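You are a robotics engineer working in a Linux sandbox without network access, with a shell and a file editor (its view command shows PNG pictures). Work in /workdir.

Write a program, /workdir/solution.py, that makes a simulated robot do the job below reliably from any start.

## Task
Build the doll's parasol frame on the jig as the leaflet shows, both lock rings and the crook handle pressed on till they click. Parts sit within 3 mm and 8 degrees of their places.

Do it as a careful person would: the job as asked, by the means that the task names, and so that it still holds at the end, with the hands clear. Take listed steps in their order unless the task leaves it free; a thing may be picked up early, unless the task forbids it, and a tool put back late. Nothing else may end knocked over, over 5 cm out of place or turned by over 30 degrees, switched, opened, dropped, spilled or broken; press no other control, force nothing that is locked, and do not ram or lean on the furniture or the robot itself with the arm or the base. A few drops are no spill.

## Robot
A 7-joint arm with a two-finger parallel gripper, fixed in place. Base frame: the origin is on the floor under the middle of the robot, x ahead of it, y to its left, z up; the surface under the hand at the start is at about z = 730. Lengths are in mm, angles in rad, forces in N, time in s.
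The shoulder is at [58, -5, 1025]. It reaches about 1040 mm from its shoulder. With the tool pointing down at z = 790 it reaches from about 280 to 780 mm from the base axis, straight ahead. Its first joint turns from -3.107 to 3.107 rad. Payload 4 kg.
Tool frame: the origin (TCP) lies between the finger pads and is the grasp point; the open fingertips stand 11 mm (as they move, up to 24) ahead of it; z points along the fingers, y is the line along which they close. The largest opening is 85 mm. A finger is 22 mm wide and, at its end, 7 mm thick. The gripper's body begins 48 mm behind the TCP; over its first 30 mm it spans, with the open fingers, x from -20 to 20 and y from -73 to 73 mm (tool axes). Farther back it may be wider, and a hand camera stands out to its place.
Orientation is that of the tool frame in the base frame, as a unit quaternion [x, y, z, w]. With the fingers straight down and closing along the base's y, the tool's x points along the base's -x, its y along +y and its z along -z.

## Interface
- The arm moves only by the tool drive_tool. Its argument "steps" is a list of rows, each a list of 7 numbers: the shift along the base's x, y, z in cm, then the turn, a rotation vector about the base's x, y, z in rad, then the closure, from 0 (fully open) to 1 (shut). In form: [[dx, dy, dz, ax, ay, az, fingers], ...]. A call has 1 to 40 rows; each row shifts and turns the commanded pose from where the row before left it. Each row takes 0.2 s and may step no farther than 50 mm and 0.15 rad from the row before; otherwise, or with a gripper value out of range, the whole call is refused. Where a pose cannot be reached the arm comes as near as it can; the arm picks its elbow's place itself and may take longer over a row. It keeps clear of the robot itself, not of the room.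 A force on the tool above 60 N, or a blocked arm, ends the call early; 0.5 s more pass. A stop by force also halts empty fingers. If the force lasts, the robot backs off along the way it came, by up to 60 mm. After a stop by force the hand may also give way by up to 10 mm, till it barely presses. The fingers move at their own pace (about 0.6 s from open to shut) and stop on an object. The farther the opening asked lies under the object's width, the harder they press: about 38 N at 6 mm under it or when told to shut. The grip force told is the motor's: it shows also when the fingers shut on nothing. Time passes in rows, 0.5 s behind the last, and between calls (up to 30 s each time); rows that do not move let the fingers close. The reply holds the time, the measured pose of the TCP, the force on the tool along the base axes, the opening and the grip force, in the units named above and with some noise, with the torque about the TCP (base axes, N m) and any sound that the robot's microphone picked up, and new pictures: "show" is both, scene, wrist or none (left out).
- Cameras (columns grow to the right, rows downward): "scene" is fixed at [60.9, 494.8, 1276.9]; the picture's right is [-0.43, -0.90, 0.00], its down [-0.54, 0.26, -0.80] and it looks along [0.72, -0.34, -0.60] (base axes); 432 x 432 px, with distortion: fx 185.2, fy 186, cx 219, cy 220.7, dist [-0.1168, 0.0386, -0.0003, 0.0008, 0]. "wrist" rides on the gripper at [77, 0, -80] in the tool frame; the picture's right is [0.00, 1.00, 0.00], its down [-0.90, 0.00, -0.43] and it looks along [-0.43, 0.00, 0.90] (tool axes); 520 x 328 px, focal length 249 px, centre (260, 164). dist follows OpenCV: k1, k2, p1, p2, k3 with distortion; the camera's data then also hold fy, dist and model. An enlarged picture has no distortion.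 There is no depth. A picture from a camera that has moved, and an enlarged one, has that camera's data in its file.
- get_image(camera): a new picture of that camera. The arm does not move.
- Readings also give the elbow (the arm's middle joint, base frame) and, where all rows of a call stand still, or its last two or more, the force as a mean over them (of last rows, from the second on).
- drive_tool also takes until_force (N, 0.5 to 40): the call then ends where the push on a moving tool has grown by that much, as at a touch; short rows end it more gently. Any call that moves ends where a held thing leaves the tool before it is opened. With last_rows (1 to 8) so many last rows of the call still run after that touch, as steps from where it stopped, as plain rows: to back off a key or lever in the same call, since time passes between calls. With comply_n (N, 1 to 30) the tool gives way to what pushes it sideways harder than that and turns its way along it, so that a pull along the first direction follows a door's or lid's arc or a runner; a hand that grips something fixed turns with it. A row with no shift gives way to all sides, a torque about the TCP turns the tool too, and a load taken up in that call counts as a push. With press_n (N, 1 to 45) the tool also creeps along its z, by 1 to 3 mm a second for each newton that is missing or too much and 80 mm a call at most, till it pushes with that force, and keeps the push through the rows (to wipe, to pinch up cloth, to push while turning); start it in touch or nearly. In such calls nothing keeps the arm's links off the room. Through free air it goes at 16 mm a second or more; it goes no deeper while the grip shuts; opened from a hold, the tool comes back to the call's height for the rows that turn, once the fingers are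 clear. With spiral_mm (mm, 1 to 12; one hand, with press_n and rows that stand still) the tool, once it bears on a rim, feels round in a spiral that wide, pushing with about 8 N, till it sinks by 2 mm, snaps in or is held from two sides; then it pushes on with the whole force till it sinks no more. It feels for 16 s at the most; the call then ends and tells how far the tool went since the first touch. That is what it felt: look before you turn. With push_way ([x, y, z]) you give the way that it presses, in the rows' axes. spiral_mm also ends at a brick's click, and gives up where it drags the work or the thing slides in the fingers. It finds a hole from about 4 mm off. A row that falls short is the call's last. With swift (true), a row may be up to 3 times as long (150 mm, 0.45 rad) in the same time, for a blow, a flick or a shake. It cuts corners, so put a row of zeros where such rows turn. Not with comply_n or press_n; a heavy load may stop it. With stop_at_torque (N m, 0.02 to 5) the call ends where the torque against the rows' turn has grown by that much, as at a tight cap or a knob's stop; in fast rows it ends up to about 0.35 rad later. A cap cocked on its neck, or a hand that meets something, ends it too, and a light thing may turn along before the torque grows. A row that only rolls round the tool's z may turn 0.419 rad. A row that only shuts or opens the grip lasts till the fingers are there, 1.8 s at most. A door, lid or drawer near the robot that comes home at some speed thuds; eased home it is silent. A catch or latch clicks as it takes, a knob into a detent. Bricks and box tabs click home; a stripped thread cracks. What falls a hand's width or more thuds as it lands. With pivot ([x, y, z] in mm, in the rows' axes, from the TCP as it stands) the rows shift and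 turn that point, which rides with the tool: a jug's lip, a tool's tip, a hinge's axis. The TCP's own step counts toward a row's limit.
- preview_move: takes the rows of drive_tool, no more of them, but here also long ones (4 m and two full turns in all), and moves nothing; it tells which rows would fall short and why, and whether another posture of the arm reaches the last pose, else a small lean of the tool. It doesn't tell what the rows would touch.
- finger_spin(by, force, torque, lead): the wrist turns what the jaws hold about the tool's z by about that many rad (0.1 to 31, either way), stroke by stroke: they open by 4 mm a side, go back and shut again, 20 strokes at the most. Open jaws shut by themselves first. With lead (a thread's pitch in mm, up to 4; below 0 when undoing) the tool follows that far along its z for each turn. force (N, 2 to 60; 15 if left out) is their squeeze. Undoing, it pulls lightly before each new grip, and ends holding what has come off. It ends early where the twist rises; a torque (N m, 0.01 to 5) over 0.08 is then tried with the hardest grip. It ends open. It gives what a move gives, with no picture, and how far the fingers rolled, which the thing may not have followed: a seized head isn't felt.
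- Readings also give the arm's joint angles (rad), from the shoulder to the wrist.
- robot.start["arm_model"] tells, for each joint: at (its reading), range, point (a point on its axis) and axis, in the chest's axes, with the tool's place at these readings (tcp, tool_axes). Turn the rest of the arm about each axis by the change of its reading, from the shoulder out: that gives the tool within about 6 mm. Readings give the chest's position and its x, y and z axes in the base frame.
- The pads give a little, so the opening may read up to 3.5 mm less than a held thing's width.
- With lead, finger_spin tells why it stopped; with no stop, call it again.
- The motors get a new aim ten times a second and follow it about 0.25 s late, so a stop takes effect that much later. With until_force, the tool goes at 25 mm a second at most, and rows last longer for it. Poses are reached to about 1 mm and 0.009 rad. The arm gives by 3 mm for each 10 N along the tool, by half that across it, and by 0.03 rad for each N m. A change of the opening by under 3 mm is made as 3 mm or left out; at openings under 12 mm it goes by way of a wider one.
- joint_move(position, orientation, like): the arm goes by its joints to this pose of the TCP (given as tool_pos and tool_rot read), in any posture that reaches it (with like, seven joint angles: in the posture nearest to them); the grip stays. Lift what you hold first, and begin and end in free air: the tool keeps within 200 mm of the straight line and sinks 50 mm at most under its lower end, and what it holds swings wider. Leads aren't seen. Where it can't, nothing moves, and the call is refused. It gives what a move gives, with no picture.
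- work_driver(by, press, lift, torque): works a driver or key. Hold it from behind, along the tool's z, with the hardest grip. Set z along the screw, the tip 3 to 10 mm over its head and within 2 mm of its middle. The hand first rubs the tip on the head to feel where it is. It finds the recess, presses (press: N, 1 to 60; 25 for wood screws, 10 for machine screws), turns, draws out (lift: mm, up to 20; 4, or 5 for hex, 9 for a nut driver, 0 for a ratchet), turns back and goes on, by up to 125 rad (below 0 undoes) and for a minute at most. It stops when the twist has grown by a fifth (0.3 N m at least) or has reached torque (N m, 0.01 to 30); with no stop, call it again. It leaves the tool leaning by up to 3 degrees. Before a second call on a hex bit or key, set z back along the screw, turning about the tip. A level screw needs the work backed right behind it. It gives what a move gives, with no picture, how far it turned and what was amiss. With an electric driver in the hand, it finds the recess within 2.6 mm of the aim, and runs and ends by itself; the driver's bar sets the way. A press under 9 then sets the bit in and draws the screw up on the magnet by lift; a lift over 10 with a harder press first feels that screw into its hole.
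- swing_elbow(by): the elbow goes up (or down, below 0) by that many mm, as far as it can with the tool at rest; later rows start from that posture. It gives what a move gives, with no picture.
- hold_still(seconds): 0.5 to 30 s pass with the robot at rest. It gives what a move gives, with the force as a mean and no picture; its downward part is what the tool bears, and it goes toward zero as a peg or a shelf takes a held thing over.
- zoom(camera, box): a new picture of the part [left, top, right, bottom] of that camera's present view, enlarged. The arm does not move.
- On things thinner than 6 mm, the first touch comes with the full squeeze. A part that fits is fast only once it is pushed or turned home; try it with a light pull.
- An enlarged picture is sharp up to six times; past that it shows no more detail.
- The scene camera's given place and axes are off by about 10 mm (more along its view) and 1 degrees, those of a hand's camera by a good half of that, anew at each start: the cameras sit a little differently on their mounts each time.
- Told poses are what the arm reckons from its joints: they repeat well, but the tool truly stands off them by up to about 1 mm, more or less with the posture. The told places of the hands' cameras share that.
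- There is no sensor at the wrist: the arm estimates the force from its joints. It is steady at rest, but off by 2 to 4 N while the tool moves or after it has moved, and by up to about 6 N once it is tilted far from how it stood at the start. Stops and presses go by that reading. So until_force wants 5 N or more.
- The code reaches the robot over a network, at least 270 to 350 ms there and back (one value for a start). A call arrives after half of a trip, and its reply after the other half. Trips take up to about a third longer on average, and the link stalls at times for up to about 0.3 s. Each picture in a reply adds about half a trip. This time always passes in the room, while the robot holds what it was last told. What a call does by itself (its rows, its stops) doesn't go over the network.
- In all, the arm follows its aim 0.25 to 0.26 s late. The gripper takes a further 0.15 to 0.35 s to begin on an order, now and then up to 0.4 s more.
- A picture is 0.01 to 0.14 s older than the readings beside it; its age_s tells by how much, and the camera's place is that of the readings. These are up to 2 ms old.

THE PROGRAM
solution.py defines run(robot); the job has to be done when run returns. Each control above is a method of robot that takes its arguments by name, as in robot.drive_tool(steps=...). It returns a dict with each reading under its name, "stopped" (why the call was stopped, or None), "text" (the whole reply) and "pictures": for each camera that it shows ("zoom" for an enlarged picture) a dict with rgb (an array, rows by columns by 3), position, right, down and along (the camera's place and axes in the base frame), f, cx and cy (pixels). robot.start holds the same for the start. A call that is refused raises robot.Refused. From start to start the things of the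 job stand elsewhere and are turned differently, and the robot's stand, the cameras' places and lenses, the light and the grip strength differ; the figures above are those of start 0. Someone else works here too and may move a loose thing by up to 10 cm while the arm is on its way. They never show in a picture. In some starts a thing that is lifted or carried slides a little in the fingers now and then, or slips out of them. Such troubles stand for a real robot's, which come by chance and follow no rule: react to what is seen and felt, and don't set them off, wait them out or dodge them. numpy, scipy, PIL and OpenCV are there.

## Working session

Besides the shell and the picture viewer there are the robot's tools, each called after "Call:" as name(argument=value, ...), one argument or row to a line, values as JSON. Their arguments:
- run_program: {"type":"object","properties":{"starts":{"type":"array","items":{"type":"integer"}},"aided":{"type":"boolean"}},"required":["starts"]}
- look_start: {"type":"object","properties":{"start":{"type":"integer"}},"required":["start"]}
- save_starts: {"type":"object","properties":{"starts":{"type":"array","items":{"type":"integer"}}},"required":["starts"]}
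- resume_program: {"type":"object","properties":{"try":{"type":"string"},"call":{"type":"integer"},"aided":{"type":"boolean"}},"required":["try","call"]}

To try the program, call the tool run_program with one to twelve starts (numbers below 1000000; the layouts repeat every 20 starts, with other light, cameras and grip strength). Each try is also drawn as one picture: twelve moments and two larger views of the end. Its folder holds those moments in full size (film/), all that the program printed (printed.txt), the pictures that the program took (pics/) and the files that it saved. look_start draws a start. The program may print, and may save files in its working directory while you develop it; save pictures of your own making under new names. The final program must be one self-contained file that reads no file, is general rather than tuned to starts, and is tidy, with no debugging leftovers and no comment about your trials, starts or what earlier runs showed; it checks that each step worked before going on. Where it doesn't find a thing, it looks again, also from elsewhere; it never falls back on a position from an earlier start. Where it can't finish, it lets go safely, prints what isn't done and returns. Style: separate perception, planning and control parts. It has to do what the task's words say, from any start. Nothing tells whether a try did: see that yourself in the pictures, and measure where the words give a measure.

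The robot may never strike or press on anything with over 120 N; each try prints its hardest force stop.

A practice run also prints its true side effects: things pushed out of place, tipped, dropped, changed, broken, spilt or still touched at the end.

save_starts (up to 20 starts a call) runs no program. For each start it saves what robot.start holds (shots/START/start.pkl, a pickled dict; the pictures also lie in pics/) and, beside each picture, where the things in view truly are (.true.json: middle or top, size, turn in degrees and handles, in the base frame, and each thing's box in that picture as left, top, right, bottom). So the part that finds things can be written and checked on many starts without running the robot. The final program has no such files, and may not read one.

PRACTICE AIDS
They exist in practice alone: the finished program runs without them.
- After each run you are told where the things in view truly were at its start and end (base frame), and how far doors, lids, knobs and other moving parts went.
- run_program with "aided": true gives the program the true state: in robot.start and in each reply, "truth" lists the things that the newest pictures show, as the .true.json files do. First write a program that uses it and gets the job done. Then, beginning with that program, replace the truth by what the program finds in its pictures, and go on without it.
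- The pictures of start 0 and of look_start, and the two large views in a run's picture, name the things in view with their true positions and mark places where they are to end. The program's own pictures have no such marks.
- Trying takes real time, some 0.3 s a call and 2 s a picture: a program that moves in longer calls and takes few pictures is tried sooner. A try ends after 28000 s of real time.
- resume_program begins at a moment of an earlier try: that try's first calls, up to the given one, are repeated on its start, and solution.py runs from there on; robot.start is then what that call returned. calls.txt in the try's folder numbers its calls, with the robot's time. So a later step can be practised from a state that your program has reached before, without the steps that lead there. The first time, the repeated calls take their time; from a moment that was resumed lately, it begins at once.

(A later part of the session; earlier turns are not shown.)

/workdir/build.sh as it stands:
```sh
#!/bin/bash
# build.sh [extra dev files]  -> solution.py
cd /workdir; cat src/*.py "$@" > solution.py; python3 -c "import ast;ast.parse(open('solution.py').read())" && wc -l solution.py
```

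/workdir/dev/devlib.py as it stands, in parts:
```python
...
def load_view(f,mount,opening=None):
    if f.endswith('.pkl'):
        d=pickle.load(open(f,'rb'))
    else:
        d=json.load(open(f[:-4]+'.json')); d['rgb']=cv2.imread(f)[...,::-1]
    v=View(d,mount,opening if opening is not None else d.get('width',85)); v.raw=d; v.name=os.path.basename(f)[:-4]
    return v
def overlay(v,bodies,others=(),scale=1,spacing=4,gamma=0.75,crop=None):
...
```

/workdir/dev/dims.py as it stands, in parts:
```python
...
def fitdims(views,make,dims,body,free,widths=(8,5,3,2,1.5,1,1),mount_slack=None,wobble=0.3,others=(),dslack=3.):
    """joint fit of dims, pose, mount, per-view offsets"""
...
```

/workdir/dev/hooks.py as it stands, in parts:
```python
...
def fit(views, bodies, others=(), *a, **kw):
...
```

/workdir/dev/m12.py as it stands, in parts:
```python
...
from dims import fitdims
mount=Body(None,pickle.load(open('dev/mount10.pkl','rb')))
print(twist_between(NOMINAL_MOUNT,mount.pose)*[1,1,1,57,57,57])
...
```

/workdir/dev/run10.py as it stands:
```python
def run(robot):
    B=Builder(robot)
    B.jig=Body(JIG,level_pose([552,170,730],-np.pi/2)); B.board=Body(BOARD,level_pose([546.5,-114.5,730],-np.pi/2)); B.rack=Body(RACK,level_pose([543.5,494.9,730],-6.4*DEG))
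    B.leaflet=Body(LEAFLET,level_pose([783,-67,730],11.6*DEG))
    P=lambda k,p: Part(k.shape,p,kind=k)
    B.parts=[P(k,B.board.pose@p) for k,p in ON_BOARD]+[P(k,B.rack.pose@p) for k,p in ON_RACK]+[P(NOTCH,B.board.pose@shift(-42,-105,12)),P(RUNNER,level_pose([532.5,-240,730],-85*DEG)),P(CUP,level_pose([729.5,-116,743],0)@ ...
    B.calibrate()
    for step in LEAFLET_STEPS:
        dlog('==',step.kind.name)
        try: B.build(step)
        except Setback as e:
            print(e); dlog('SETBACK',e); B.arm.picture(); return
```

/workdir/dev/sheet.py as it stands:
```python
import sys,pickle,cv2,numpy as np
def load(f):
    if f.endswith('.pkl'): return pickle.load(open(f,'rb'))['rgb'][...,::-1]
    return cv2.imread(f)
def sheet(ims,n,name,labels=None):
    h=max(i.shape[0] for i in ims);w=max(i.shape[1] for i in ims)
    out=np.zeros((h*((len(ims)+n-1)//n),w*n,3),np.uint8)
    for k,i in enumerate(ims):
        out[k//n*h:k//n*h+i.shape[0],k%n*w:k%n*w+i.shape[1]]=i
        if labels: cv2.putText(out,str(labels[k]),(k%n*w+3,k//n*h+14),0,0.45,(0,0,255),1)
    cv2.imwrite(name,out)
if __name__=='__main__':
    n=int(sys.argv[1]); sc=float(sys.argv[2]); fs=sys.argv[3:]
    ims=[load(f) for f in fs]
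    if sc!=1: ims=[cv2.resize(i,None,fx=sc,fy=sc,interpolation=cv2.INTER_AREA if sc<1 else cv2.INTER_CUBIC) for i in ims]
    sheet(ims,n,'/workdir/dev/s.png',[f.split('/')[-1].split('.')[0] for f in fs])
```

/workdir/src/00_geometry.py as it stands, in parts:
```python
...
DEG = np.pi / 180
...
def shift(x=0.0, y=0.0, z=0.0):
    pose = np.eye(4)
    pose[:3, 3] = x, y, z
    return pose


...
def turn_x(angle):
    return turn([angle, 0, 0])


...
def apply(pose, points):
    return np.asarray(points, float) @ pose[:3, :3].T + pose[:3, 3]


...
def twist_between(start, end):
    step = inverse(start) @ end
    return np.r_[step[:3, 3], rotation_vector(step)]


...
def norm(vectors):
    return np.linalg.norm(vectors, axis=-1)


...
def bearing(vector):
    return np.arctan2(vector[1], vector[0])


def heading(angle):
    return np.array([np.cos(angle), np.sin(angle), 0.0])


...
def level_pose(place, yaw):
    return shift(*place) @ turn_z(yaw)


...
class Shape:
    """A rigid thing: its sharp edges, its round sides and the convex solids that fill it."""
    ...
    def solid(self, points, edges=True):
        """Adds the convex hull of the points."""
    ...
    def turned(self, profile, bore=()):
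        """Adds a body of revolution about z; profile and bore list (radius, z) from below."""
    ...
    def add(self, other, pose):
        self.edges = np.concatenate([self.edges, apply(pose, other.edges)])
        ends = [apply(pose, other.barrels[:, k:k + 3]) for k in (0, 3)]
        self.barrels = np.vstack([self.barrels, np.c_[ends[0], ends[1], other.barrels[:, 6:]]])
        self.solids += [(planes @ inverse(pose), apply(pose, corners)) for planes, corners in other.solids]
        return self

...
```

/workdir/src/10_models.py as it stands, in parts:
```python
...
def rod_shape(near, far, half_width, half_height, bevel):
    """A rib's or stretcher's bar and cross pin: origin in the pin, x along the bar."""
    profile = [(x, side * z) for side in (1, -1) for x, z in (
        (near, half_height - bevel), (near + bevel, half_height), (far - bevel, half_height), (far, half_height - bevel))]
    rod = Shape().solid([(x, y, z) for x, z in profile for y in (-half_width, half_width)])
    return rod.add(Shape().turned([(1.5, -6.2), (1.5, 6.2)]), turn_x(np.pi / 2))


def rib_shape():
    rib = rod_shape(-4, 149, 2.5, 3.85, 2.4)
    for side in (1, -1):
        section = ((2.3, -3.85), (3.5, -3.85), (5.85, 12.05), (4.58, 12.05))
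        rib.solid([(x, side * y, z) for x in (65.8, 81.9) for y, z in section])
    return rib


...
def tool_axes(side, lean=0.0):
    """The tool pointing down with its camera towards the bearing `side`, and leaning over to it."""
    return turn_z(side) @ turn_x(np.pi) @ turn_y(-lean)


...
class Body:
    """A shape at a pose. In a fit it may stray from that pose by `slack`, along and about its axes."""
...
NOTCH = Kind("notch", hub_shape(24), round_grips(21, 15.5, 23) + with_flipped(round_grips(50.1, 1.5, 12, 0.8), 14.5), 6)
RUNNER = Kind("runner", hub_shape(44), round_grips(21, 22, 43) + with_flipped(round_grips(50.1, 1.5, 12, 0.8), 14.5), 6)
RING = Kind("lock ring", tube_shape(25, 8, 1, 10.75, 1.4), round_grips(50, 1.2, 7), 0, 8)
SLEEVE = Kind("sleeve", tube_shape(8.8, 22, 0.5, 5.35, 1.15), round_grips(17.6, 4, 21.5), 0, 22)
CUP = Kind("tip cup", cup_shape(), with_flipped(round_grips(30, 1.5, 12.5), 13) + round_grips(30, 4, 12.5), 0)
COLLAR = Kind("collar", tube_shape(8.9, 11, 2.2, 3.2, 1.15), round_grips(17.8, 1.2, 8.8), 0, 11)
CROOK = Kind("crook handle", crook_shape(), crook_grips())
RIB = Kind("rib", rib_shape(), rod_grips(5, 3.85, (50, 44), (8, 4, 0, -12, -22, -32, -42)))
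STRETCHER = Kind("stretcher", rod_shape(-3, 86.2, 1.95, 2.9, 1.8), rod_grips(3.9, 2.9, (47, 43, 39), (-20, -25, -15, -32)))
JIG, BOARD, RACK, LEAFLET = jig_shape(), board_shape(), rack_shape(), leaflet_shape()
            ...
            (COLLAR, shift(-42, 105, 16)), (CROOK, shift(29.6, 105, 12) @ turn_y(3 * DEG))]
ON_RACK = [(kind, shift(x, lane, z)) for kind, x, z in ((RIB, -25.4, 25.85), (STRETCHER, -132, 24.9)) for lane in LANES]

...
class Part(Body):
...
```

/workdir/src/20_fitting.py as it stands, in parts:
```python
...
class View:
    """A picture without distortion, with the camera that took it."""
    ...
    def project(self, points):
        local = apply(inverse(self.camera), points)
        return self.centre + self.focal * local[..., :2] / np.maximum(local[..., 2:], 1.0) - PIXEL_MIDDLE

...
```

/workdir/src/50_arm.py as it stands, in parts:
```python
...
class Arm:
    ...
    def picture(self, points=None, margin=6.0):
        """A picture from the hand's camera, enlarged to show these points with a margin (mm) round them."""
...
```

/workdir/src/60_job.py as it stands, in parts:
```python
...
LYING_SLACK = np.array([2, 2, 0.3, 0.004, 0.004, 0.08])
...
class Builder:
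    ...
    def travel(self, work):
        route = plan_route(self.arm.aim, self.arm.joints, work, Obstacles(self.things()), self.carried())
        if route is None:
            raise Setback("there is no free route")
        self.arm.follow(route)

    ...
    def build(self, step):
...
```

View /workdir/dev/s.png

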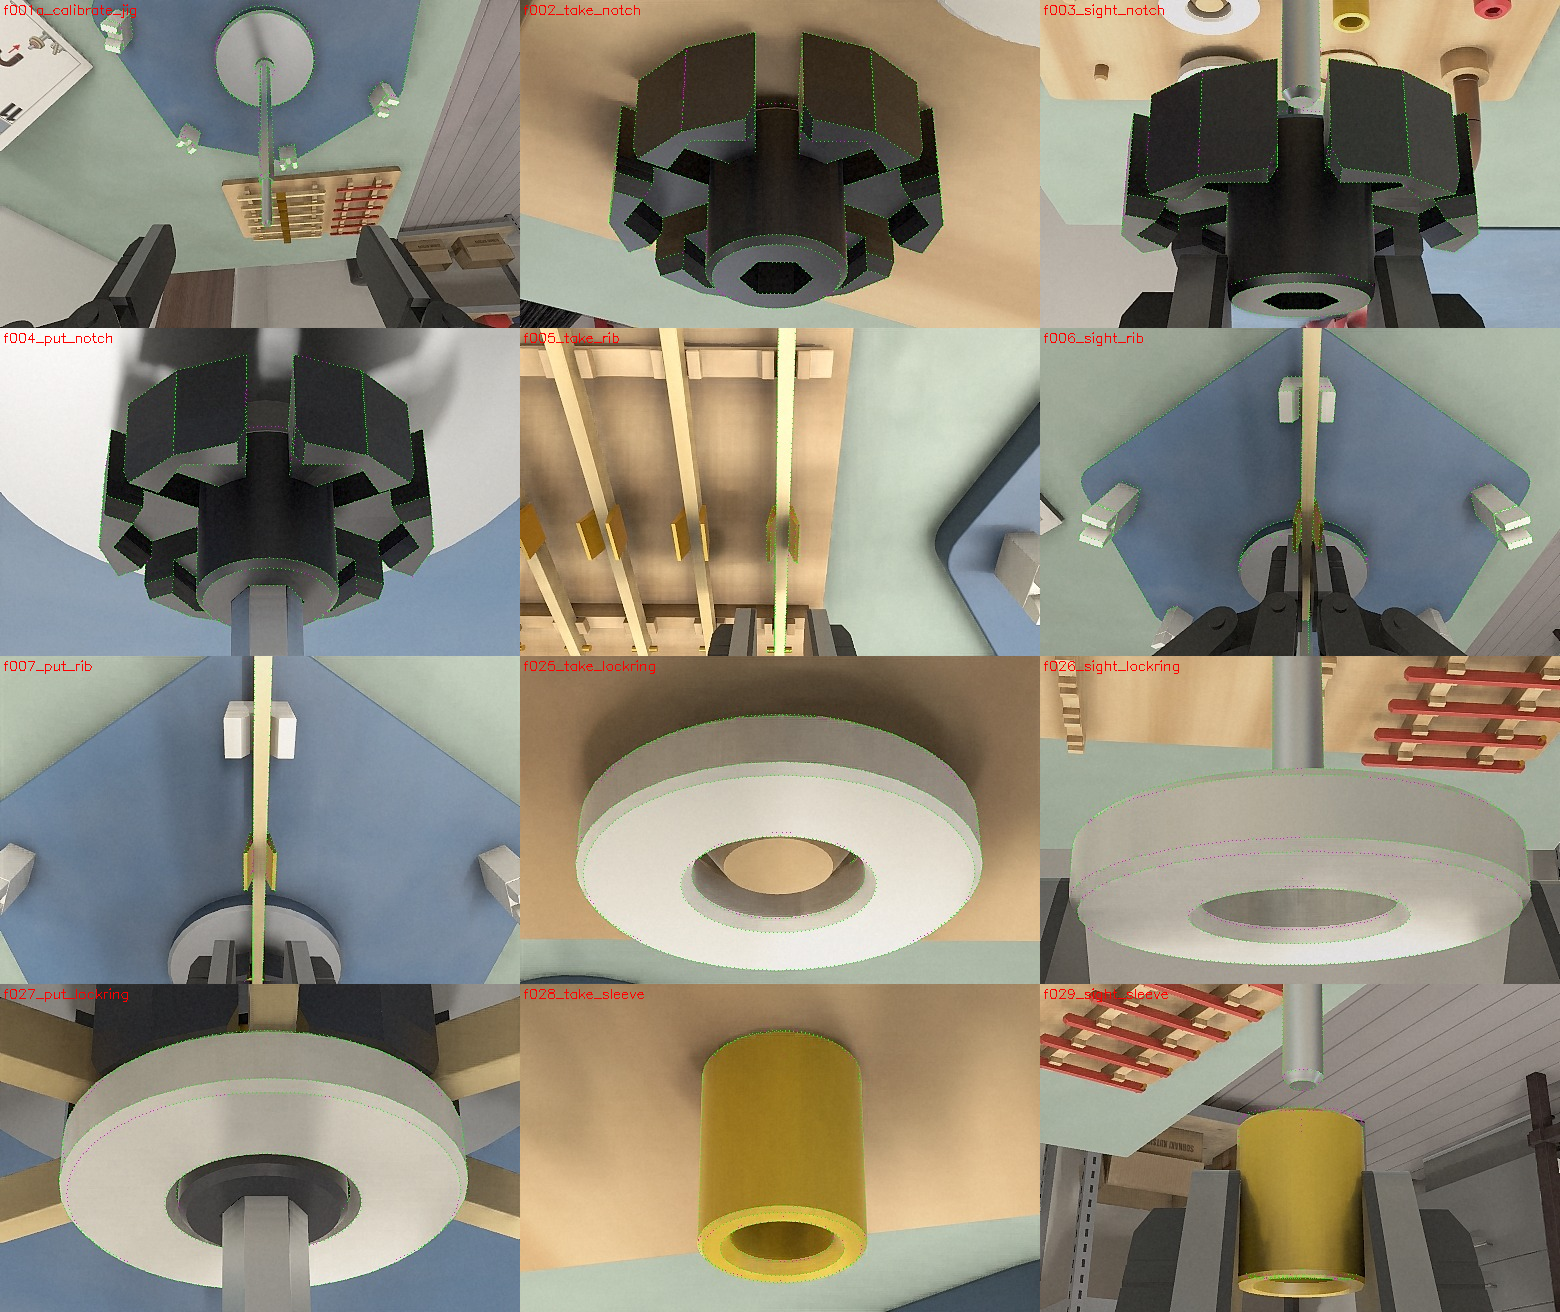

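```bash
cd /workdir; cat >> dev/devlib.py <<'EOF'
SH={'jig':JIG,'board':BOARD,'rack':RACK,'leaflet':LEAFLET}
KI={k.name.replace(' ',''):k for k in (NOTCH,RUNNER,RING,SLEEVE,CUP,COLLAR,CROOK,RIB,STRETCHER)}
def load_pic(run,n,mount=None):
    """view and the world as believed when it was taken"""
    d=pickle.load(open(glob.glob('/workdir/runs/%s*/v%03d.pkl'%(run,n))[0],'rb')); d['rgb']=cv2.imdecode(d['png'],1)
    v=View(d,mount or Body(None,d['mount']),d['width']); v.raw=d
    W=[Body(SH[a],p) if a in SH else Part(KI[a].shape,p,in_hand=h,kind=KI[a],placed=pl) for a,p,h,pl in d['state']]
    return v,W
def D6(a,b): return twist_between(a,b)*[1,1,1,57.3,57.3,57.3]
EOF
cat > dev/t3.py <<'EOF'
from devlib import *
ims=[]
for m in (None,Body(None,pickle.load(open('dev/mount10.pkl','rb')))):
    v,W=load_pic('011',8,m); p=min([b for b in W if getattr(b,'kind',0) is RIB],key=lambda b:norm(b.pose[:2,3]))
    p0=p.pose; c=v.project(apply(p0,[74,0,4])).astype(int)
    cut=lambda: overlay(v,[p],scale=6,spacing=1)[6*(c[1]-45):6*(c[1]+45),6*(c[0]-32):6*(c[0]+32)]
    ims.append(cut())
    p.slack=LYING_SLACK; fit([v],[p],W,6); print(p.score,D6(p0,p.pose)); ims.append(cut())
    r=W[2]; r0=r.pose; r.slack=LYING_SLACK; fit([v],[r],W,6); print(r.score,D6(r0,r.pose))
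sheet(ims,4,'dev/s.png')
EOF
python3 dev/t3.py
```

```text
0.8509011047269296 [-1.92  0.06 -0.05 -0.08  0.   -0.26]
0.7712437305946138 [-0.69  0.18 -0.51  0.18  0.   -0.37]
0.855818676655655 [-1.7  -0.2  -0.03 -0.08 -0.    0.06]
0.7856018959108335 [-0.75  0.07 -0.25  0.15  0.06 -0.04]
```

View /workdir/dev/s.png

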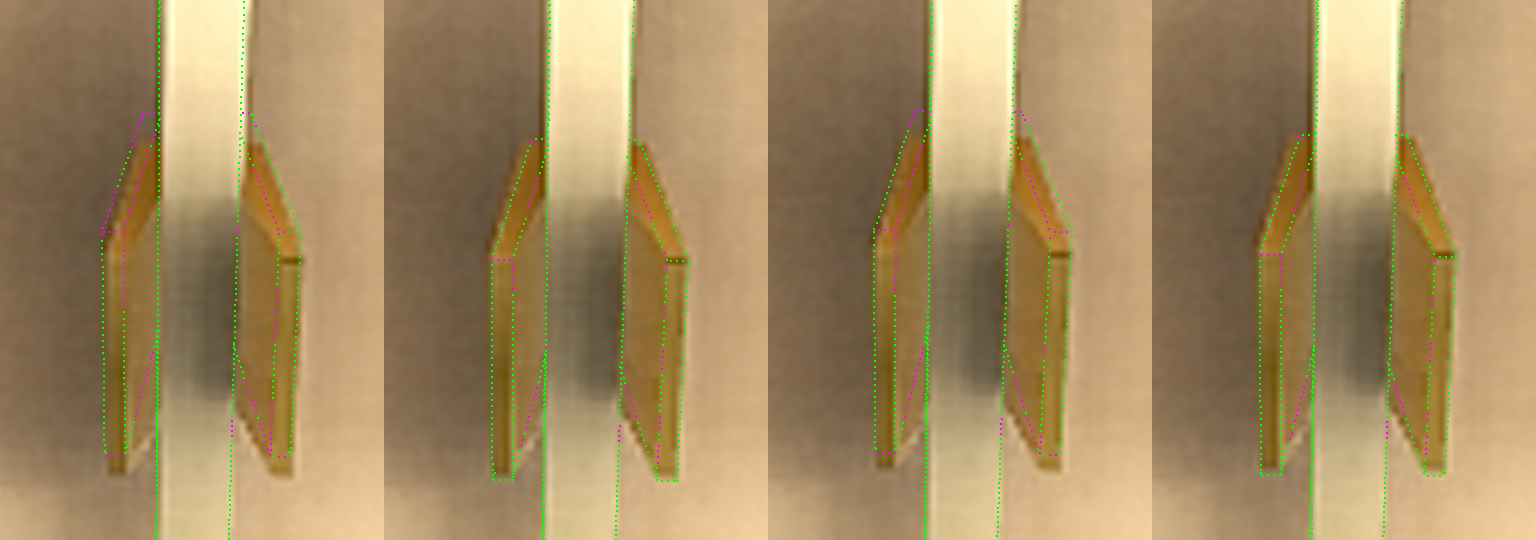

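```bash
cd /workdir; cat > dev/m13.py <<'EOF'
from dims import *
import inspect
def defaults(f): return {k:v.default for k,v in inspect.signature(f).parameters.items()}
mount=Body(None,pickle.load(open('dev/mount10.pkl','rb')))
R='runs/010_start10/'
def rib(x0=-4,x1=148.5,w=2.5,h=3.9,e=2.4,pr=1.5,pl=6.2,c0=65.3,c1=81.3,cb=-3.9,w0=2.3,cw=4.58,cz=12.05,ct=1.27):
    s=Shape().solid([(x,y,z) for y in(-w,w) for x,z in ((x0,h-e),(x0,e-h),(x0+e,h),(x0+e,-h),(x1,h-e),(x1,e-h),(x1-e,h),(x1-e,-h))])
    s.add(Shape().turned([(pr,-pl),(pr,pl)]),turn_x(np.pi/2))
    for g in (1,-1): s.solid([(x,g*y,z) for x in (c0,c1) for y,z in ((w0,cb),(w0+ct,cb),(cw+ct,cz),(cw,cz))])
    return s
def stretcher(x0=-3,x1=86,w=1.95,h=2.9,e=1.8,pr=1.5,pl=6.2):
    s=Shape().solid([(x,y,z) for y in(-w,w) for x,z in ((x0,h-e),(x0,e-h),(x0+e,h),(x0+e,-h),(x1,h-e),(x1,e-h),(x1-e,h),(x1-e,-h))])
    return s.add(Shape().turned([(pr,-pl),(pr,pl)]),turn_x(np.pi/2))
pr,ps=pickle.load(open('dev/rods10.pkl','rb'))
for f in ('rib0','rib1'):
  for lane in (0,34):
    V=[load_view(R+f+'.pkl',mount)]; d=defaults(rib); b=Body(rib(),pr@shift(y=lane),(2,2,.1,.005,.002,.01))
    fitdims(V,rib,d,b,[],widths=(4,3,2),wobble=0.01); fitdims(V,rib,d,b,['x0','x1','c0','c1'],widths=(2,1.5,1,1,1),wobble=0.01,dslack=1)
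for f in ('str0','str1'):
    V=[load_view(R+f+'.pkl',mount)]; d=defaults(stretcher); b=Body(stretcher(),level_pose([402.8,425.7,755],-6.4*DEG),(2,2,.1,.005,.002,.01))
    fitdims(V,stretcher,d,b,[],widths=(4,3,2),wobble=0.01); fitdims(V,stretcher,d,b,['x0','x1'],widths=(2,1.5,1,1,1),wobble=0.01,dslack=1)
V=[load_view(R+f+'.pkl',mount) for f in ('rib4','rib5')]; d=defaults(rib); b=Body(rib(),pr,(2,2,.1,.005,.002,.01))
fitdims(V,rib,d,b,[],widths=(8,6,4,3,2),wobble=0.5); fitdims(V,rib,d,b,['c1','cw','cz','ct','cb','h'],widths=(2,1.5,1,1,1),wobble=0.5,dslack=1)
sheet([overlay(v,[b],scale=2,spacing=2) for v in V],2,'dev/s.png')
EOF
python3 dev/m13.py | grep =
```

```text
score 0.80 pos [509.5  413.66 755.53] rot [ 0.17 -0.04 -6.43] x0=-4.01(0.32) x1=149.38(0.29) c0=63.99(0.20) c1=80.14(0.20)
score 0.89 pos [513.47 447.65 755.47] rot [ 0.12 -0.04 -6.42] x0=-3.93(0.22) x1=149.14(0.29) c0=63.87(0.18) c1=79.97(0.19)
score 0.86 pos [508.55 413.46 755.59] rot [ 0.16 -0.04 -6.34] x0=-4.00(1.00) x1=150.36(0.23) c0=65.07(0.20) c1=81.26(0.19)
score 0.90 pos [513.77 447.18 755.52] rot [ 0.11 -0.05 -6.35] x0=-3.99(0.18) x1=148.84(0.22) c0=63.68(0.17) c1=79.78(0.16)
score 0.87 pos [402.85 425.44 754.95] rot [ 0.55  0.01 -6.36] x0=-2.97(0.08) x1=86.11(0.12)
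score 0.72 pos [402.92 425.49 755.04] rot [ 1.77 -0.11 -6.36] x0=-3.04(0.08) x1=86.19(0.10)
score 0.79 pos [508.14 413.57 755.58] rot [-0.01  0.03 -6.37] c1=81.49(0.04) cw=4.54(0.02) cz=12.08(0.04) ct=1.33(0.02) cb=-3.39(0.04) h=3.83(0.02)
```

View /workdir/dev/s.png

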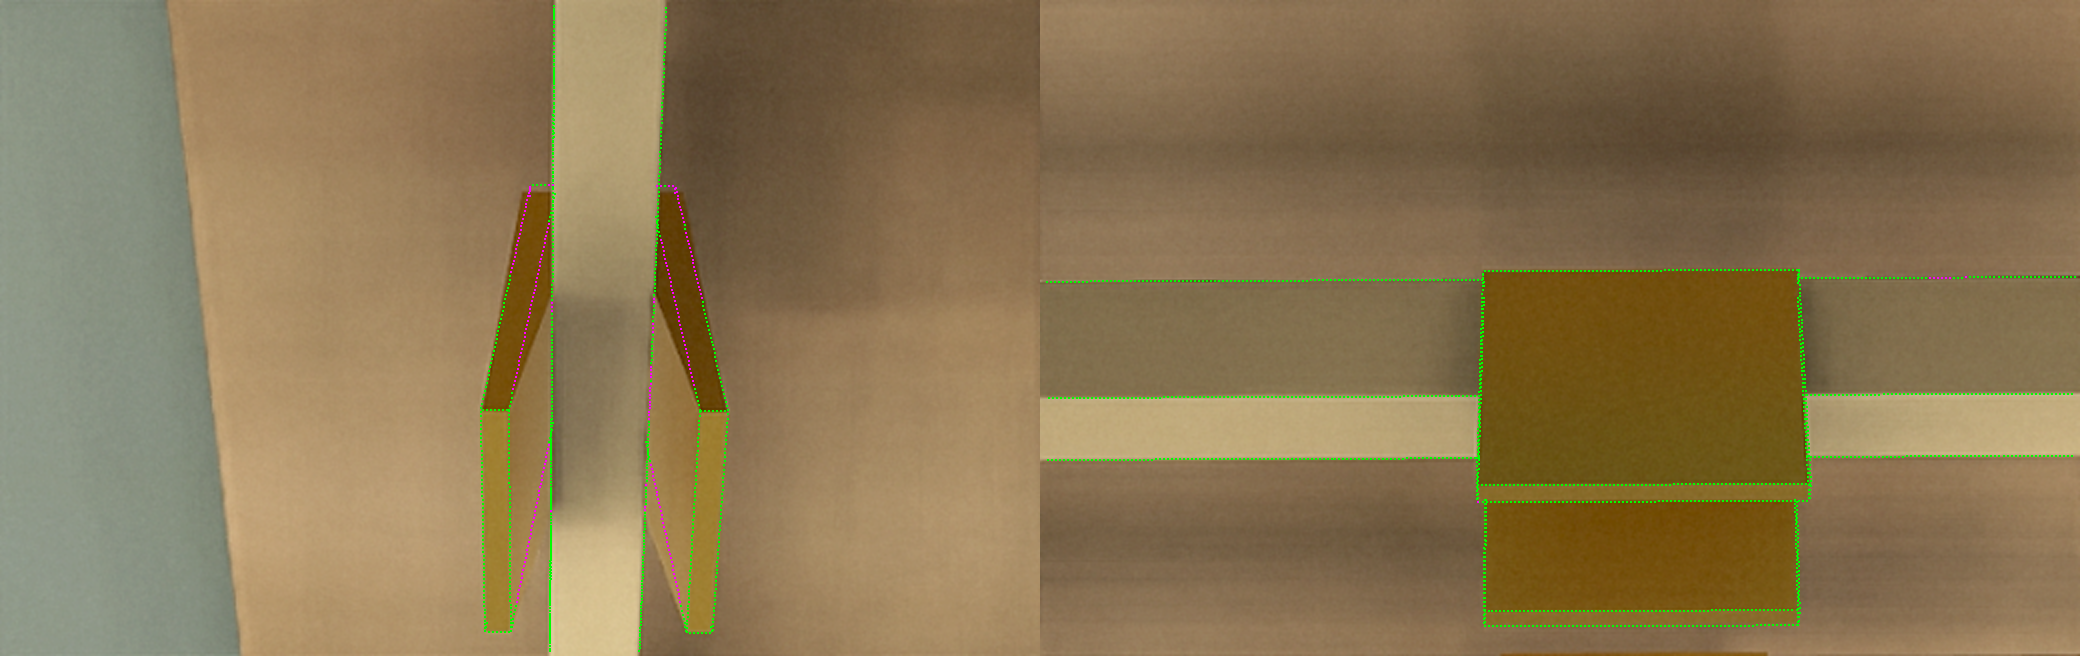

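```bash
cd /workdir; python3 - <<'EOF'
s=open('src/10_models.py').read()
s=s.replace('''    rib = rod_shape(-4, 149, 2.5, 3.85, 2.4)''','''    rib = rod_shape(-4, 148.7, 2.5, 3.85, 2.4)''')
s=s.replace('''section = ((2.3, -3.85), (3.5, -3.85), (5.85, 12.05), (4.58, 12.05))''','''section = ((2.5, -3), (3.85, -3), (5.87, 12.1), (4.55, 12.1), (2.5, 3.85))''')
s=s.replace('for x in (65.8, 81.9)','for x in (63.85, 80)')
s=s.replace('(RIB, -25.4, 25.85)','(RIB, -25, 25.85)')
open('src/10_models.py','w').write(s)
EOF
cat > dev/survey0.py <<'EOF'
def run(robot):
    B=Builder(robot); arm=B.arm
    b0=bearing(arm.pose[:3,3])
    fan=[-20,20,60,100]
    if b0>40*DEG: fan=fan[::-1]
    for b in fan:
        pose=shift(*(500*heading(b*DEG)+[0,0,1110]))@tool_axes(b*DEG,-32*DEG)
        try:
            B.travel([pose]); arm.picture()
        except Setback as e: print(b,e)
EOF
./build.sh dev/hooks.py dev/survey0.py
```

```text
1445 solution.py
```

Call:
run_program(
  starts=[0,1,2,3,4,5,6,7,8,9],
  aided=true,
)

```text
start 0: the program ran to its end; ended at 20 s after 9 calls; force stops 0; side effects: none; picture: runs/012_start0/film.png
truly, at the start (base frame, mm): short black notch middle [712.0, -259.0, 748.0], turned -159.0 degrees; yellow stop sleeve middle [582.0, -123.0, 753.0], turned -90.0 degrees; tall green runner middle [414.0, -267.0, 759.0], turned 167.0 degrees; gold tip cup middle [734.0, -183.0, 736.0], turned 130.0 degrees; red collar middle [652.0, -123.0, 751.0], turned -90.0 degrees; long bamboo rib middle [571.0, 515.0, 760.0], turned 5.0 degrees; red stretcher middle [433.0, 502.0, 755.0], turned 5.0 degrees; long bamboo rib middle [574.0, 481.0, 760.0], turned 5.0 degrees; red stretcher middle [436.0, 468.0, 755.0], turned 5.0 degrees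; long bamboo rib middle [577.0, 447.0, 760.0], turned 5.0 degrees; red stretcher middle [439.0, 434.0, 755.0], turned 5.0 degrees; long bamboo rib middle [581.0, 413.0, 760.0], turned 5.0 degrees; red stretcher middle [442.0, 400.0, 755.0], turned 5.0 degrees; long bamboo rib middle [584.0, 379.0, 760.0], turned 5.0 degrees; red stretcher middle [446.0, 366.0, 755.0], turned 5.0 degrees; long bamboo rib middle [587.0, 346.0, 760.0], turned 5.0 degrees
truly, at the end (base frame, mm): short black notch middle [712.0, -259.0, 748.0], turned -159.0 degrees; tall green runner middle [414.0, -267.0, 759.0], turned 167.0 degrees; long bamboo rib middle [571.0, 515.0, 760.0], turned 5.0 degrees; red stretcher middle [433.0, 502.0, 755.0], turned 5.0 degrees; long bamboo rib middle [574.0, 481.0, 760.0], turned 5.0 degrees; red stretcher middle [436.0, 468.0, 755.0], turned 5.0 degrees; long bamboo rib middle [577.0, 447.0, 760.0], turned 5.0 degrees; red stretcher middle [439.0, 434.0, 755.0], turned 5.0 degrees; long bamboo rib middle [581.0, 413.0, 760.0], turned 5.0 degrees; red stretcher middle [442.0, 400.0, 755.0], turned 5.0 degrees; long bamboo rib middle [584.0, 379.0, 760.0], turned 5.0 degrees; red stretcher middle [446.0, 366.0, 755.0], turned 5.0 degrees; long bamboo rib middle [587.0, 346.0, 760.0], turned 5.0 degrees; red stretcher middle [449.0, 332.0, 755.0], turned 5.0 degrees; white lock ring middle [512.0, -123.0, 752.0], turned -90.0 degrees; white lock ring middle [512.0, -207.0, 752.0], turned -90.0 degrees

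start 1: the program ran to its end; ended at 18 s after 8 calls; force stops 0; side effects: none; picture: runs/012_start1/film.png
truly, at the start (base frame, mm): short black notch middle [504.0, 154.0, 754.0], turned -61.0 degrees; yellow stop sleeve middle [603.0, 286.0, 753.0], turned -48.0 degrees; tall green runner middle [685.0, 149.0, 752.0], turned -98.0 degrees; gold tip cup middle [799.0, 213.0, 736.0], turned -89.0 degrees; red collar middle [655.0, 333.0, 751.0], turned -48.0 degrees; long bamboo rib middle [148.0, 751.0, 760.0], turned 45.0 degrees; long bamboo rib middle [172.0, 727.0, 760.0], turned 45.0 degrees; long bamboo rib middle [196.0, 703.0, 760.0], turned 45.0 degrees; long bamboo rib middle [220.0, 680.0, 760.0], turned 45.0 degrees; long bamboo rib middle [244.0, 656.0, 760.0], turned 45.0 degrees; long bamboo rib middle [269.0, 632.0, 760.0], turned 45.0 degrees; white lock ring middle [551.0, 239.0, 752.0], turned -48.0 degrees; white lock ring middle [608.0, 177.0, 752.0], turned -48.0 degrees; crook handle middle [717.0, 266.0, 774.0], turned -48.0 degrees; blue frame jig middle [412.0, 440.0, 830.0], turned -45.0 degrees; hub board middle [605.0, 232.0, 743.0], turned -48.0 degrees
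truly, at the end (base frame, mm): short black notch middle [504.0, 154.0, 754.0], turned -61.0 degrees; tall green runner middle [685.0, 149.0, 752.0], turned -98.0 degrees; gold tip cup middle [799.0, 213.0, 736.0], turned -89.0 degrees; long bamboo rib middle [148.0, 751.0, 760.0], turned 45.0 degrees; red stretcher middle [50.0, 652.0, 755.0], turned 45.0 degrees; long bamboo rib middle [172.0, 727.0, 760.0], turned 45.0 degrees; red stretcher middle [74.0, 628.0, 755.0], turned 45.0 degrees; long bamboo rib middle [196.0, 703.0, 760.0], turned 45.0 degrees; red stretcher middle [99.0, 605.0, 755.0], turned 45.0 degrees; long bamboo rib middle [220.0, 680.0, 760.0], turned 45.0 degrees; red stretcher middle [123.0, 581.0, 755.0], turned 45.0 degrees; long bamboo rib middle [244.0, 656.0, 760.0], turned 45.0 degrees; red stretcher middle [147.0, 557.0, 755.0], turned 45.0 degrees; long bamboo rib middle [269.0, 632.0, 760.0], turned 45.0 degrees; red stretcher middle [171.0, 533.0, 755.0], turned 45.0 degrees; white lock ring middle [551.0, 239.0, 752.0], turned -48.0 degrees

start 2: the program ran to its end; ended at 17 s after 8 calls; force stops 0; side effects: none; picture: runs/012_start2/film.png
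truly, at the start (base frame, mm): short black notch middle [369.0, -107.0, 748.0], turned 100.0 degrees; yellow stop sleeve middle [573.0, -79.0, 753.0], turned -86.0 degrees; tall green runner middle [434.0, -202.0, 764.0], turned -154.0 degrees; red collar middle [643.0, -74.0, 751.0], turned -86.0 degrees; long bamboo rib middle [625.0, 576.0, 760.0], turned -1.0 degrees; red stretcher middle [487.0, 577.0, 755.0], turned -1.0 degrees; long bamboo rib middle [625.0, 542.0, 760.0], turned -1.0 degrees; red stretcher middle [486.0, 543.0, 755.0], turned -1.0 degrees; long bamboo rib middle [625.0, 508.0, 760.0], turned -1.0 degrees; red stretcher middle [486.0, 509.0, 755.0], turned -1.0 degrees; long bamboo rib middle [624.0, 474.0, 760.0], turned -1.0 degrees; red stretcher middle [486.0, 475.0, 755.0], turned -1.0 degrees; long bamboo rib middle [624.0, 440.0, 760.0], turned -1.0 degrees; red stretcher middle [485.0, 441.0, 755.0], turned -1.0 degrees; long bamboo rib middle [624.0, 406.0, 760.0], turned -1.0 degrees; red stretcher middle [485.0, 407.0, 755.0], turned -1.0 degrees
truly, at the end (base frame, mm): short black notch middle [369.0, -107.0, 748.0], turned 100.0 degrees; tall green runner middle [434.0, -202.0, 764.0], turned -154.0 degrees; long bamboo rib middle [625.0, 576.0, 760.0], turned -1.0 degrees; red stretcher middle [487.0, 577.0, 755.0], turned -1.0 degrees; long bamboo rib middle [625.0, 542.0, 760.0], turned -1.0 degrees; red stretcher middle [486.0, 543.0, 755.0], turned -1.0 degrees; long bamboo rib middle [625.0, 508.0, 760.0], turned -1.0 degrees; red stretcher middle [486.0, 509.0, 755.0], turned -1.0 degrees; long bamboo rib middle [624.0, 474.0, 760.0], turned -1.0 degrees; red stretcher middle [486.0, 475.0, 755.0], turned -1.0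 degrees; long bamboo rib middle [624.0, 440.0, 760.0], turned -1.0 degrees; red stretcher middle [485.0, 441.0, 755.0], turned -1.0 degrees; long bamboo rib middle [624.0, 406.0, 760.0], turned -1.0 degrees; red stretcher middle [485.0, 407.0, 755.0], turned -1.0 degrees; white lock ring middle [503.0, -84.0, 752.0], turned -86.0 degrees; white lock ring middle [509.0, -168.0, 752.0], turned -86.0 degrees

start 3: the program ran to its end; ended at 18 s after 8 calls; force stops 0; side effects: none; picture: runs/012_start3/film.png
truly, at the start (base frame, mm): short black notch middle [477.0, 194.0, 754.0], turned 41.0 degrees; yellow stop sleeve middle [569.0, 325.0, 753.0], turned -45.0 degrees; tall green runner middle [588.0, 104.0, 752.0], turned 78.0 degrees; gold tip cup middle [660.0, 180.0, 736.0], turned -20.0 degrees; red collar middle [619.0, 374.0, 751.0], turned -45.0 degrees; long bamboo rib middle [118.0, 793.0, 760.0], turned 55.0 degrees; red stretcher middle [39.0, 679.0, 755.0], turned 55.0 degrees; long bamboo rib middle [146.0, 773.0, 760.0], turned 55.0 degrees; red stretcher middle [67.0, 659.0, 755.0], turned 55.0 degrees; long bamboo rib middle [174.0, 754.0, 760.0], turned 55.0 degrees; red stretcher middle [95.0, 640.0, 755.0], turned 55.0 degrees; long bamboo rib middle [202.0, 734.0, 760.0], turned 55.0 degrees; red stretcher middle [123.0, 621.0, 755.0], turned 55.0 degrees; long bamboo rib middle [230.0, 715.0, 760.0], turned 55.0 degrees; red stretcher middle [151.0, 601.0, 755.0], turned 55.0 degrees; long bamboo rib middle [258.0, 695.0, 760.0], turned 55.0 degrees
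truly, at the end (base frame, mm): short black notch middle [477.0, 194.0, 754.0], turned 41.0 degrees; yellow stop sleeve middle [569.0, 325.0, 753.0], turned -45.0 degrees; tall green runner middle [588.0, 104.0, 752.0], turned 78.0 degrees; gold tip cup middle [660.0, 180.0, 736.0], turned -20.0 degrees; long bamboo rib middle [118.0, 793.0, 760.0], turned 55.0 degrees; red stretcher middle [39.0, 679.0, 755.0], turned 55.0 degrees; long bamboo rib middle [146.0, 773.0, 760.0], turned 55.0 degrees; red stretcher middle [67.0, 659.0, 755.0], turned 55.0 degrees; long bamboo rib middle [174.0, 754.0, 760.0], turned 55.0 degrees; red stretcher middle [95.0, 640.0, 755.0], turned 55.0 degrees; long bamboo rib middle [202.0, 734.0, 760.0], turned 55.0 degrees; red stretcher middle [123.0, 621.0, 755.0], turned 55.0 degrees; long bamboo rib middle [230.0, 715.0, 760.0], turned 55.0 degrees; red stretcher middle [151.0, 601.0, 755.0], turned 55.0 degrees; long bamboo rib middle [258.0, 695.0, 760.0], turned 55.0 degrees; red stretcher middle [178.0, 582.0, 755.0], turned 55.0 degrees

start 4: the program ran to its end; ended at 18 s after 8 calls; force stops 0; side effects: none; picture: runs/012_start4/film.png
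truly, at the start (base frame, mm): short black notch middle [379.0, 105.0, 751.0], turned -1.0 degrees; yellow stop sleeve middle [499.0, 254.0, 753.0], turned -45.0 degrees; tall green runner middle [453.0, 26.0, 759.0], turned 12.0 degrees; gold tip cup middle [576.0, 49.0, 736.0], turned 81.0 degrees; red collar middle [548.0, 303.0, 751.0], turned -45.0 degrees; long bamboo rib middle [46.0, 734.0, 760.0], turned 56.0 degrees; red stretcher middle [-31.0, 619.0, 755.0], turned 56.0 degrees; long bamboo rib middle [75.0, 715.0, 760.0], turned 56.0 degrees; red stretcher middle [-3.0, 600.0, 755.0], turned 56.0 degrees; long bamboo rib middle [103.0, 696.0, 760.0], turned 56.0 degrees; red stretcher middle [25.0, 581.0, 755.0], turned 56.0 degrees; long bamboo rib middle [131.0, 677.0, 760.0], turned 56.0 degrees; red stretcher middle [53.0, 562.0, 755.0], turned 56.0 degrees; long bamboo rib middle [159.0, 658.0, 760.0], turned 56.0 degrees; red stretcher middle [81.0, 543.0, 755.0], turned 56.0 degrees; long bamboo rib middle [187.0, 639.0, 760.0], turned 56.0 degrees
truly, at the end (base frame, mm): short black notch middle [379.0, 105.0, 751.0], turned -1.0 degrees; yellow stop sleeve middle [499.0, 254.0, 753.0], turned -45.0 degrees; tall green runner middle [453.0, 26.0, 759.0], turned 12.0 degrees; gold tip cup middle [576.0, 49.0, 736.0], turned 81.0 degrees; long bamboo rib middle [46.0, 734.0, 760.0], turned 56.0 degrees; red stretcher middle [-31.0, 619.0, 755.0], turned 56.0 degrees; long bamboo rib middle [75.0, 715.0, 760.0], turned 56.0 degrees; red stretcher middle [-3.0, 600.0, 755.0], turned 56.0 degrees; long bamboo rib middle [103.0, 696.0, 760.0], turned 56.0 degrees; red stretcher middle [25.0, 581.0, 755.0], turned 56.0 degrees; long bamboo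 rib middle [131.0, 677.0, 760.0], turned 56.0 degrees; red stretcher middle [53.0, 562.0, 755.0], turned 56.0 degrees; long bamboo rib middle [159.0, 658.0, 760.0], turned 56.0 degrees; red stretcher middle [81.0, 543.0, 755.0], turned 56.0 degrees; long bamboo rib middle [187.0, 639.0, 760.0], turned 56.0 degrees; red stretcher middle [109.0, 524.0, 755.0], turned 56.0 degrees

start 5: the program ran to its end; ended at 18 s after 8 calls; force stops 0; side effects: none; picture: runs/012_start5/film.png
truly, at the start (base frame, mm): short black notch middle [457.0, -82.0, 754.0], turned -89.0 degrees; yellow stop sleeve middle [597.0, -80.0, 753.0], turned -89.0 degrees; tall green runner middle [394.0, -216.0, 752.0], turned 57.0 degrees; gold tip cup middle [624.0, -271.0, 736.0], turned 33.0 degrees; red collar middle [667.0, -79.0, 751.0], turned -89.0 degrees; long bamboo rib middle [573.0, 589.0, 760.0], turned 13.0 degrees; red stretcher middle [437.0, 558.0, 755.0], turned 13.0 degrees; long bamboo rib middle [580.0, 556.0, 760.0], turned 13.0 degrees; red stretcher middle [445.0, 525.0, 755.0], turned 13.0 degrees; long bamboo rib middle [588.0, 523.0, 760.0], turned 13.0 degrees; red stretcher middle [453.0, 491.0, 755.0], turned 13.0 degrees; long bamboo rib middle [596.0, 490.0, 760.0], turned 13.0 degrees; red stretcher middle [461.0, 458.0, 755.0], turned 13.0 degrees; long bamboo rib middle [603.0, 457.0, 760.0], turned 13.0 degrees; red stretcher middle [468.0, 425.0, 755.0], turned 13.0 degrees; long bamboo rib middle [611.0, 424.0, 760.0], turned 13.0 degrees
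truly, at the end (base frame, mm): short black notch middle [457.0, -82.0, 754.0], turned -89.0 degrees; yellow stop sleeve middle [597.0, -80.0, 753.0], turned -89.0 degrees; tall green runner middle [394.0, -216.0, 752.0], turned 57.0 degrees; gold tip cup middle [624.0, -271.0, 736.0], turned 33.0 degrees; long bamboo rib middle [573.0, 589.0, 760.0], turned 13.0 degrees; red stretcher middle [437.0, 558.0, 755.0], turned 13.0 degrees; long bamboo rib middle [580.0, 556.0, 760.0], turned 13.0 degrees; red stretcher middle [445.0, 525.0, 755.0], turned 13.0 degrees; long bamboo rib middle [588.0, 523.0, 760.0], turned 13.0 degrees; red stretcher middle [453.0, 491.0, 755.0], turned 13.0 degrees; long bamboo rib middle [596.0, 490.0, 760.0], turned 13.0 degrees; red stretcher middle [461.0, 458.0, 755.0], turned 13.0 degrees; long bamboo rib middle [603.0, 457.0, 760.0], turned 13.0 degrees; red stretcher middle [468.0, 425.0, 755.0], turned 13.0 degrees; long bamboo rib middle [611.0, 424.0, 760.0], turned 13.0 degrees; red stretcher middle [476.0, 392.0, 755.0], turned 13.0 degrees

start 6: the program ran to its end; ended at 18 s after 8 calls; force stops 0; side effects: none; picture: runs/012_start6/film.png
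truly, at the start (base frame, mm): short black notch middle [767.0, -220.0, 748.0], turned 69.0 degrees; yellow stop sleeve middle [632.0, -123.0, 753.0], turned -90.0 degrees; tall green runner middle [429.0, -195.0, 758.0], turned -100.0 degrees; gold tip cup middle [483.0, -307.0, 736.0], turned -116.0 degrees; red collar middle [702.0, -123.0, 751.0], turned -90.0 degrees; long bamboo rib middle [661.0, 525.0, 760.0], turned -12.0 degrees; red stretcher middle [525.0, 554.0, 755.0], turned -12.0 degrees; long bamboo rib middle [654.0, 492.0, 760.0], turned -12.0 degrees; red stretcher middle [518.0, 520.0, 755.0], turned -12.0 degrees; long bamboo rib middle [647.0, 459.0, 760.0], turned -12.0 degrees; red stretcher middle [511.0, 487.0, 755.0], turned -12.0 degrees; long bamboo rib middle [640.0, 425.0, 760.0], turned -12.0 degrees; red stretcher middle [504.0, 454.0, 755.0], turned -12.0 degrees; long bamboo rib middle [633.0, 392.0, 760.0], turned -12.0 degrees; red stretcher middle [497.0, 420.0, 755.0], turned -12.0 degrees; long bamboo rib middle [626.0, 359.0, 760.0], turned -12.0 degrees
truly, at the end (base frame, mm): short black notch middle [767.0, -220.0, 748.0], turned 69.0 degrees; yellow stop sleeve middle [632.0, -123.0, 753.0], turned -90.0 degrees; tall green runner middle [429.0, -195.0, 758.0], turned -100.0 degrees; gold tip cup middle [483.0, -307.0, 736.0], turned -116.0 degrees; red collar middle [702.0, -123.0, 751.0], turned -90.0 degrees; long bamboo rib middle [661.0, 525.0, 760.0], turned -12.0 degrees; red stretcher middle [525.0, 554.0, 755.0], turned -12.0 degrees; long bamboo rib middle [654.0, 492.0, 760.0], turned -12.0 degrees; red stretcher middle [518.0, 520.0, 755.0], turned -12.0 degrees; long bamboo rib middle [647.0, 459.0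, 760.0], turned -12.0 degrees; red stretcher middle [511.0, 487.0, 755.0], turned -12.0 degrees; long bamboo rib middle [640.0, 425.0, 760.0], turned -12.0 degrees; red stretcher middle [504.0, 454.0, 755.0], turned -12.0 degrees; long bamboo rib middle [633.0, 392.0, 760.0], turned -12.0 degrees; red stretcher middle [497.0, 420.0, 755.0], turned -12.0 degrees; long bamboo rib middle [626.0, 359.0, 760.0], turned -12.0 degrees

start 7: the program ran to its end; ended at 18 s after 8 calls; force stops 0; side effects: none; picture: runs/012_start7/film.png
truly, at the start (base frame, mm): short black notch middle [515.0, 98.0, 750.0], turned 95.0 degrees; yellow stop sleeve middle [597.0, 275.0, 753.0], turned -37.0 degrees; tall green runner middle [575.0, 47.0, 759.0], turned 136.0 degrees; gold tip cup middle [725.0, 215.0, 743.0], turned -117.0 degrees; red collar middle [639.0, 331.0, 751.0], turned -37.0 degrees; long bamboo rib middle [164.0, 744.0, 760.0], turned 45.0 degrees; red stretcher middle [67.0, 645.0, 755.0], turned 45.0 degrees; long bamboo rib middle [188.0, 720.0, 760.0], turned 45.0 degrees; red stretcher middle [91.0, 621.0, 755.0], turned 45.0 degrees; long bamboo rib middle [213.0, 696.0, 760.0], turned 45.0 degrees; red stretcher middle [115.0, 598.0, 755.0], turned 45.0 degrees; long bamboo rib middle [237.0, 673.0, 760.0], turned 45.0 degrees; red stretcher middle [140.0, 574.0, 755.0], turned 45.0 degrees; long bamboo rib middle [261.0, 649.0, 760.0], turned 45.0 degrees; red stretcher middle [164.0, 550.0, 755.0], turned 45.0 degrees; long bamboo rib middle [285.0, 625.0, 760.0], turned 45.0 degrees
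truly, at the end (base frame, mm): short black notch middle [515.0, 98.0, 750.0], turned 95.0 degrees; yellow stop sleeve middle [597.0, 275.0, 753.0], turned -37.0 degrees; tall green runner middle [575.0, 47.0, 759.0], turned 136.0 degrees; gold tip cup middle [725.0, 215.0, 743.0], turned -117.0 degrees; long bamboo rib middle [164.0, 744.0, 760.0], turned 45.0 degrees; red stretcher middle [67.0, 645.0, 755.0], turned 45.0 degrees; long bamboo rib middle [188.0, 720.0, 760.0], turned 45.0 degrees; red stretcher middle [91.0, 621.0, 755.0], turned 45.0 degrees; long bamboo rib middle [213.0, 696.0, 760.0], turned 45.0 degrees; red stretcher middle [115.0, 598.0, 755.0], turned 45.0 degrees; long bamboo rib middle [237.0, 673.0, 760.0], turned 45.0 degrees; red stretcher middle [140.0, 574.0, 755.0], turned 45.0 degrees; long bamboo rib middle [261.0, 649.0, 760.0], turned 45.0 degrees; red stretcher middle [164.0, 550.0, 755.0], turned 45.0 degrees; long bamboo rib middle [285.0, 625.0, 760.0], turned 45.0 degrees; red stretcher middle [188.0, 526.0, 755.0], turned 45.0 degrees

start 8: the program ran to its end; ended at 18 s after 8 calls; force stops 0; side effects: none; picture: runs/012_start8/film.png
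truly, at the start (base frame, mm): short black notch middle [391.0, -94.0, 749.0], turned 14.0 degrees; yellow stop sleeve middle [589.0, -75.0, 753.0], turned -89.0 degrees; tall green runner middle [395.0, -172.0, 759.0], turned -174.0 degrees; gold tip cup middle [467.0, -249.0, 736.0], turned -139.0 degrees; red collar middle [659.0, -74.0, 751.0], turned -89.0 degrees; long bamboo rib middle [585.0, 566.0, 760.0], turned 4.0 degrees; red stretcher middle [447.0, 558.0, 755.0], turned 4.0 degrees; long bamboo rib middle [587.0, 533.0, 760.0], turned 4.0 degrees; red stretcher middle [449.0, 524.0, 755.0], turned 4.0 degrees; long bamboo rib middle [589.0, 499.0, 760.0], turned 4.0 degrees; red stretcher middle [451.0, 490.0, 755.0], turned 4.0 degrees; long bamboo rib middle [592.0, 465.0, 760.0], turned 4.0 degrees; red stretcher middle [453.0, 456.0, 755.0], turned 4.0 degrees; long bamboo rib middle [594.0, 431.0, 760.0], turned 4.0 degrees; red stretcher middle [455.0, 422.0, 755.0], turned 4.0 degrees; long bamboo rib middle [596.0, 397.0, 760.0], turned 4.0 degrees
truly, at the end (base frame, mm): short black notch middle [391.0, -94.0, 749.0], turned 14.0 degrees; tall green runner middle [395.0, -172.0, 759.0], turned -174.0 degrees; gold tip cup middle [467.0, -249.0, 736.0], turned -139.0 degrees; long bamboo rib middle [585.0, 566.0, 760.0], turned 4.0 degrees; red stretcher middle [447.0, 558.0, 755.0], turned 4.0 degrees; long bamboo rib middle [587.0, 533.0, 760.0], turned 4.0 degrees; red stretcher middle [449.0, 524.0, 755.0], turned 4.0 degrees; long bamboo rib middle [589.0, 499.0, 760.0], turned 4.0 degrees; red stretcher middle [451.0, 490.0, 755.0], turned 4.0 degrees; long bamboo rib middle [592.0, 465.0, 760.0], turned 4.0 degrees; red stretcher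 middle [453.0, 456.0, 755.0], turned 4.0 degrees; long bamboo rib middle [594.0, 431.0, 760.0], turned 4.0 degrees; red stretcher middle [455.0, 422.0, 755.0], turned 4.0 degrees; long bamboo rib middle [596.0, 397.0, 760.0], turned 4.0 degrees; red stretcher middle [457.0, 388.0, 755.0], turned 4.0 degrees; white lock ring middle [519.0, -76.0, 752.0], turned -89.0 degrees

start 9: the program ran to its end; ended at 18 s after 8 calls; force stops 0; side effects: none; picture: runs/012_start9/film.png
truly, at the start (base frame, mm): short black notch middle [442.0, -73.0, 754.0], turned -90.0 degrees; yellow stop sleeve middle [582.0, -73.0, 753.0], turned -90.0 degrees; tall green runner middle [442.0, -236.0, 752.0], turned 33.0 degrees; gold tip cup middle [373.0, -148.0, 736.0], turned 105.0 degrees; long bamboo rib middle [598.0, 589.0, 760.0], turned 3.0 degrees; red stretcher middle [459.0, 583.0, 755.0], turned 3.0 degrees; long bamboo rib middle [600.0, 555.0, 760.0], turned 3.0 degrees; red stretcher middle [461.0, 549.0, 755.0], turned 3.0 degrees; long bamboo rib middle [601.0, 521.0, 760.0], turned 3.0 degrees; red stretcher middle [462.0, 515.0, 755.0], turned 3.0 degrees; long bamboo rib middle [603.0, 487.0, 760.0], turned 3.0 degrees; red stretcher middle [464.0, 481.0, 755.0], turned 3.0 degrees; long bamboo rib middle [604.0, 453.0, 760.0], turned 3.0 degrees; red stretcher middle [466.0, 447.0, 755.0], turned 3.0 degrees; long bamboo rib middle [606.0, 419.0, 760.0], turned 3.0 degrees; red stretcher middle [467.0, 413.0, 755.0], turned 3.0 degrees
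truly, at the end (base frame, mm): short black notch middle [442.0, -73.0, 754.0], turned -90.0 degrees; yellow stop sleeve middle [582.0, -73.0, 753.0], turned -90.0 degrees; tall green runner middle [442.0, -236.0, 752.0], turned 33.0 degrees; gold tip cup middle [373.0, -148.0, 736.0], turned 105.0 degrees; red collar middle [652.0, -73.0, 751.0], turned -90.0 degrees; long bamboo rib middle [598.0, 589.0, 760.0], turned 3.0 degrees; long bamboo rib middle [600.0, 555.0, 760.0], turned 3.0 degrees; long bamboo rib middle [601.0, 521.0, 760.0], turned 3.0 degrees; long bamboo rib middle [603.0, 487.0, 760.0], turned 3.0 degrees; long bamboo rib middle [604.0, 453.0, 760.0], turned 3.0 degrees; long bamboo rib middle [606.0, 419.0, 760.0], turned 3.0 degrees; white lock ring middle [512.0, -73.0, 752.0], turned -90.0 degrees; white lock ring middle [512.0, -157.0, 752.0], turned -90.0 degrees; crook handle middle [652.0, -165.0, 774.0], turned -90.0 degrees; hub board middle [547.0, -115.0, 743.0], turned -90.0 degrees
```

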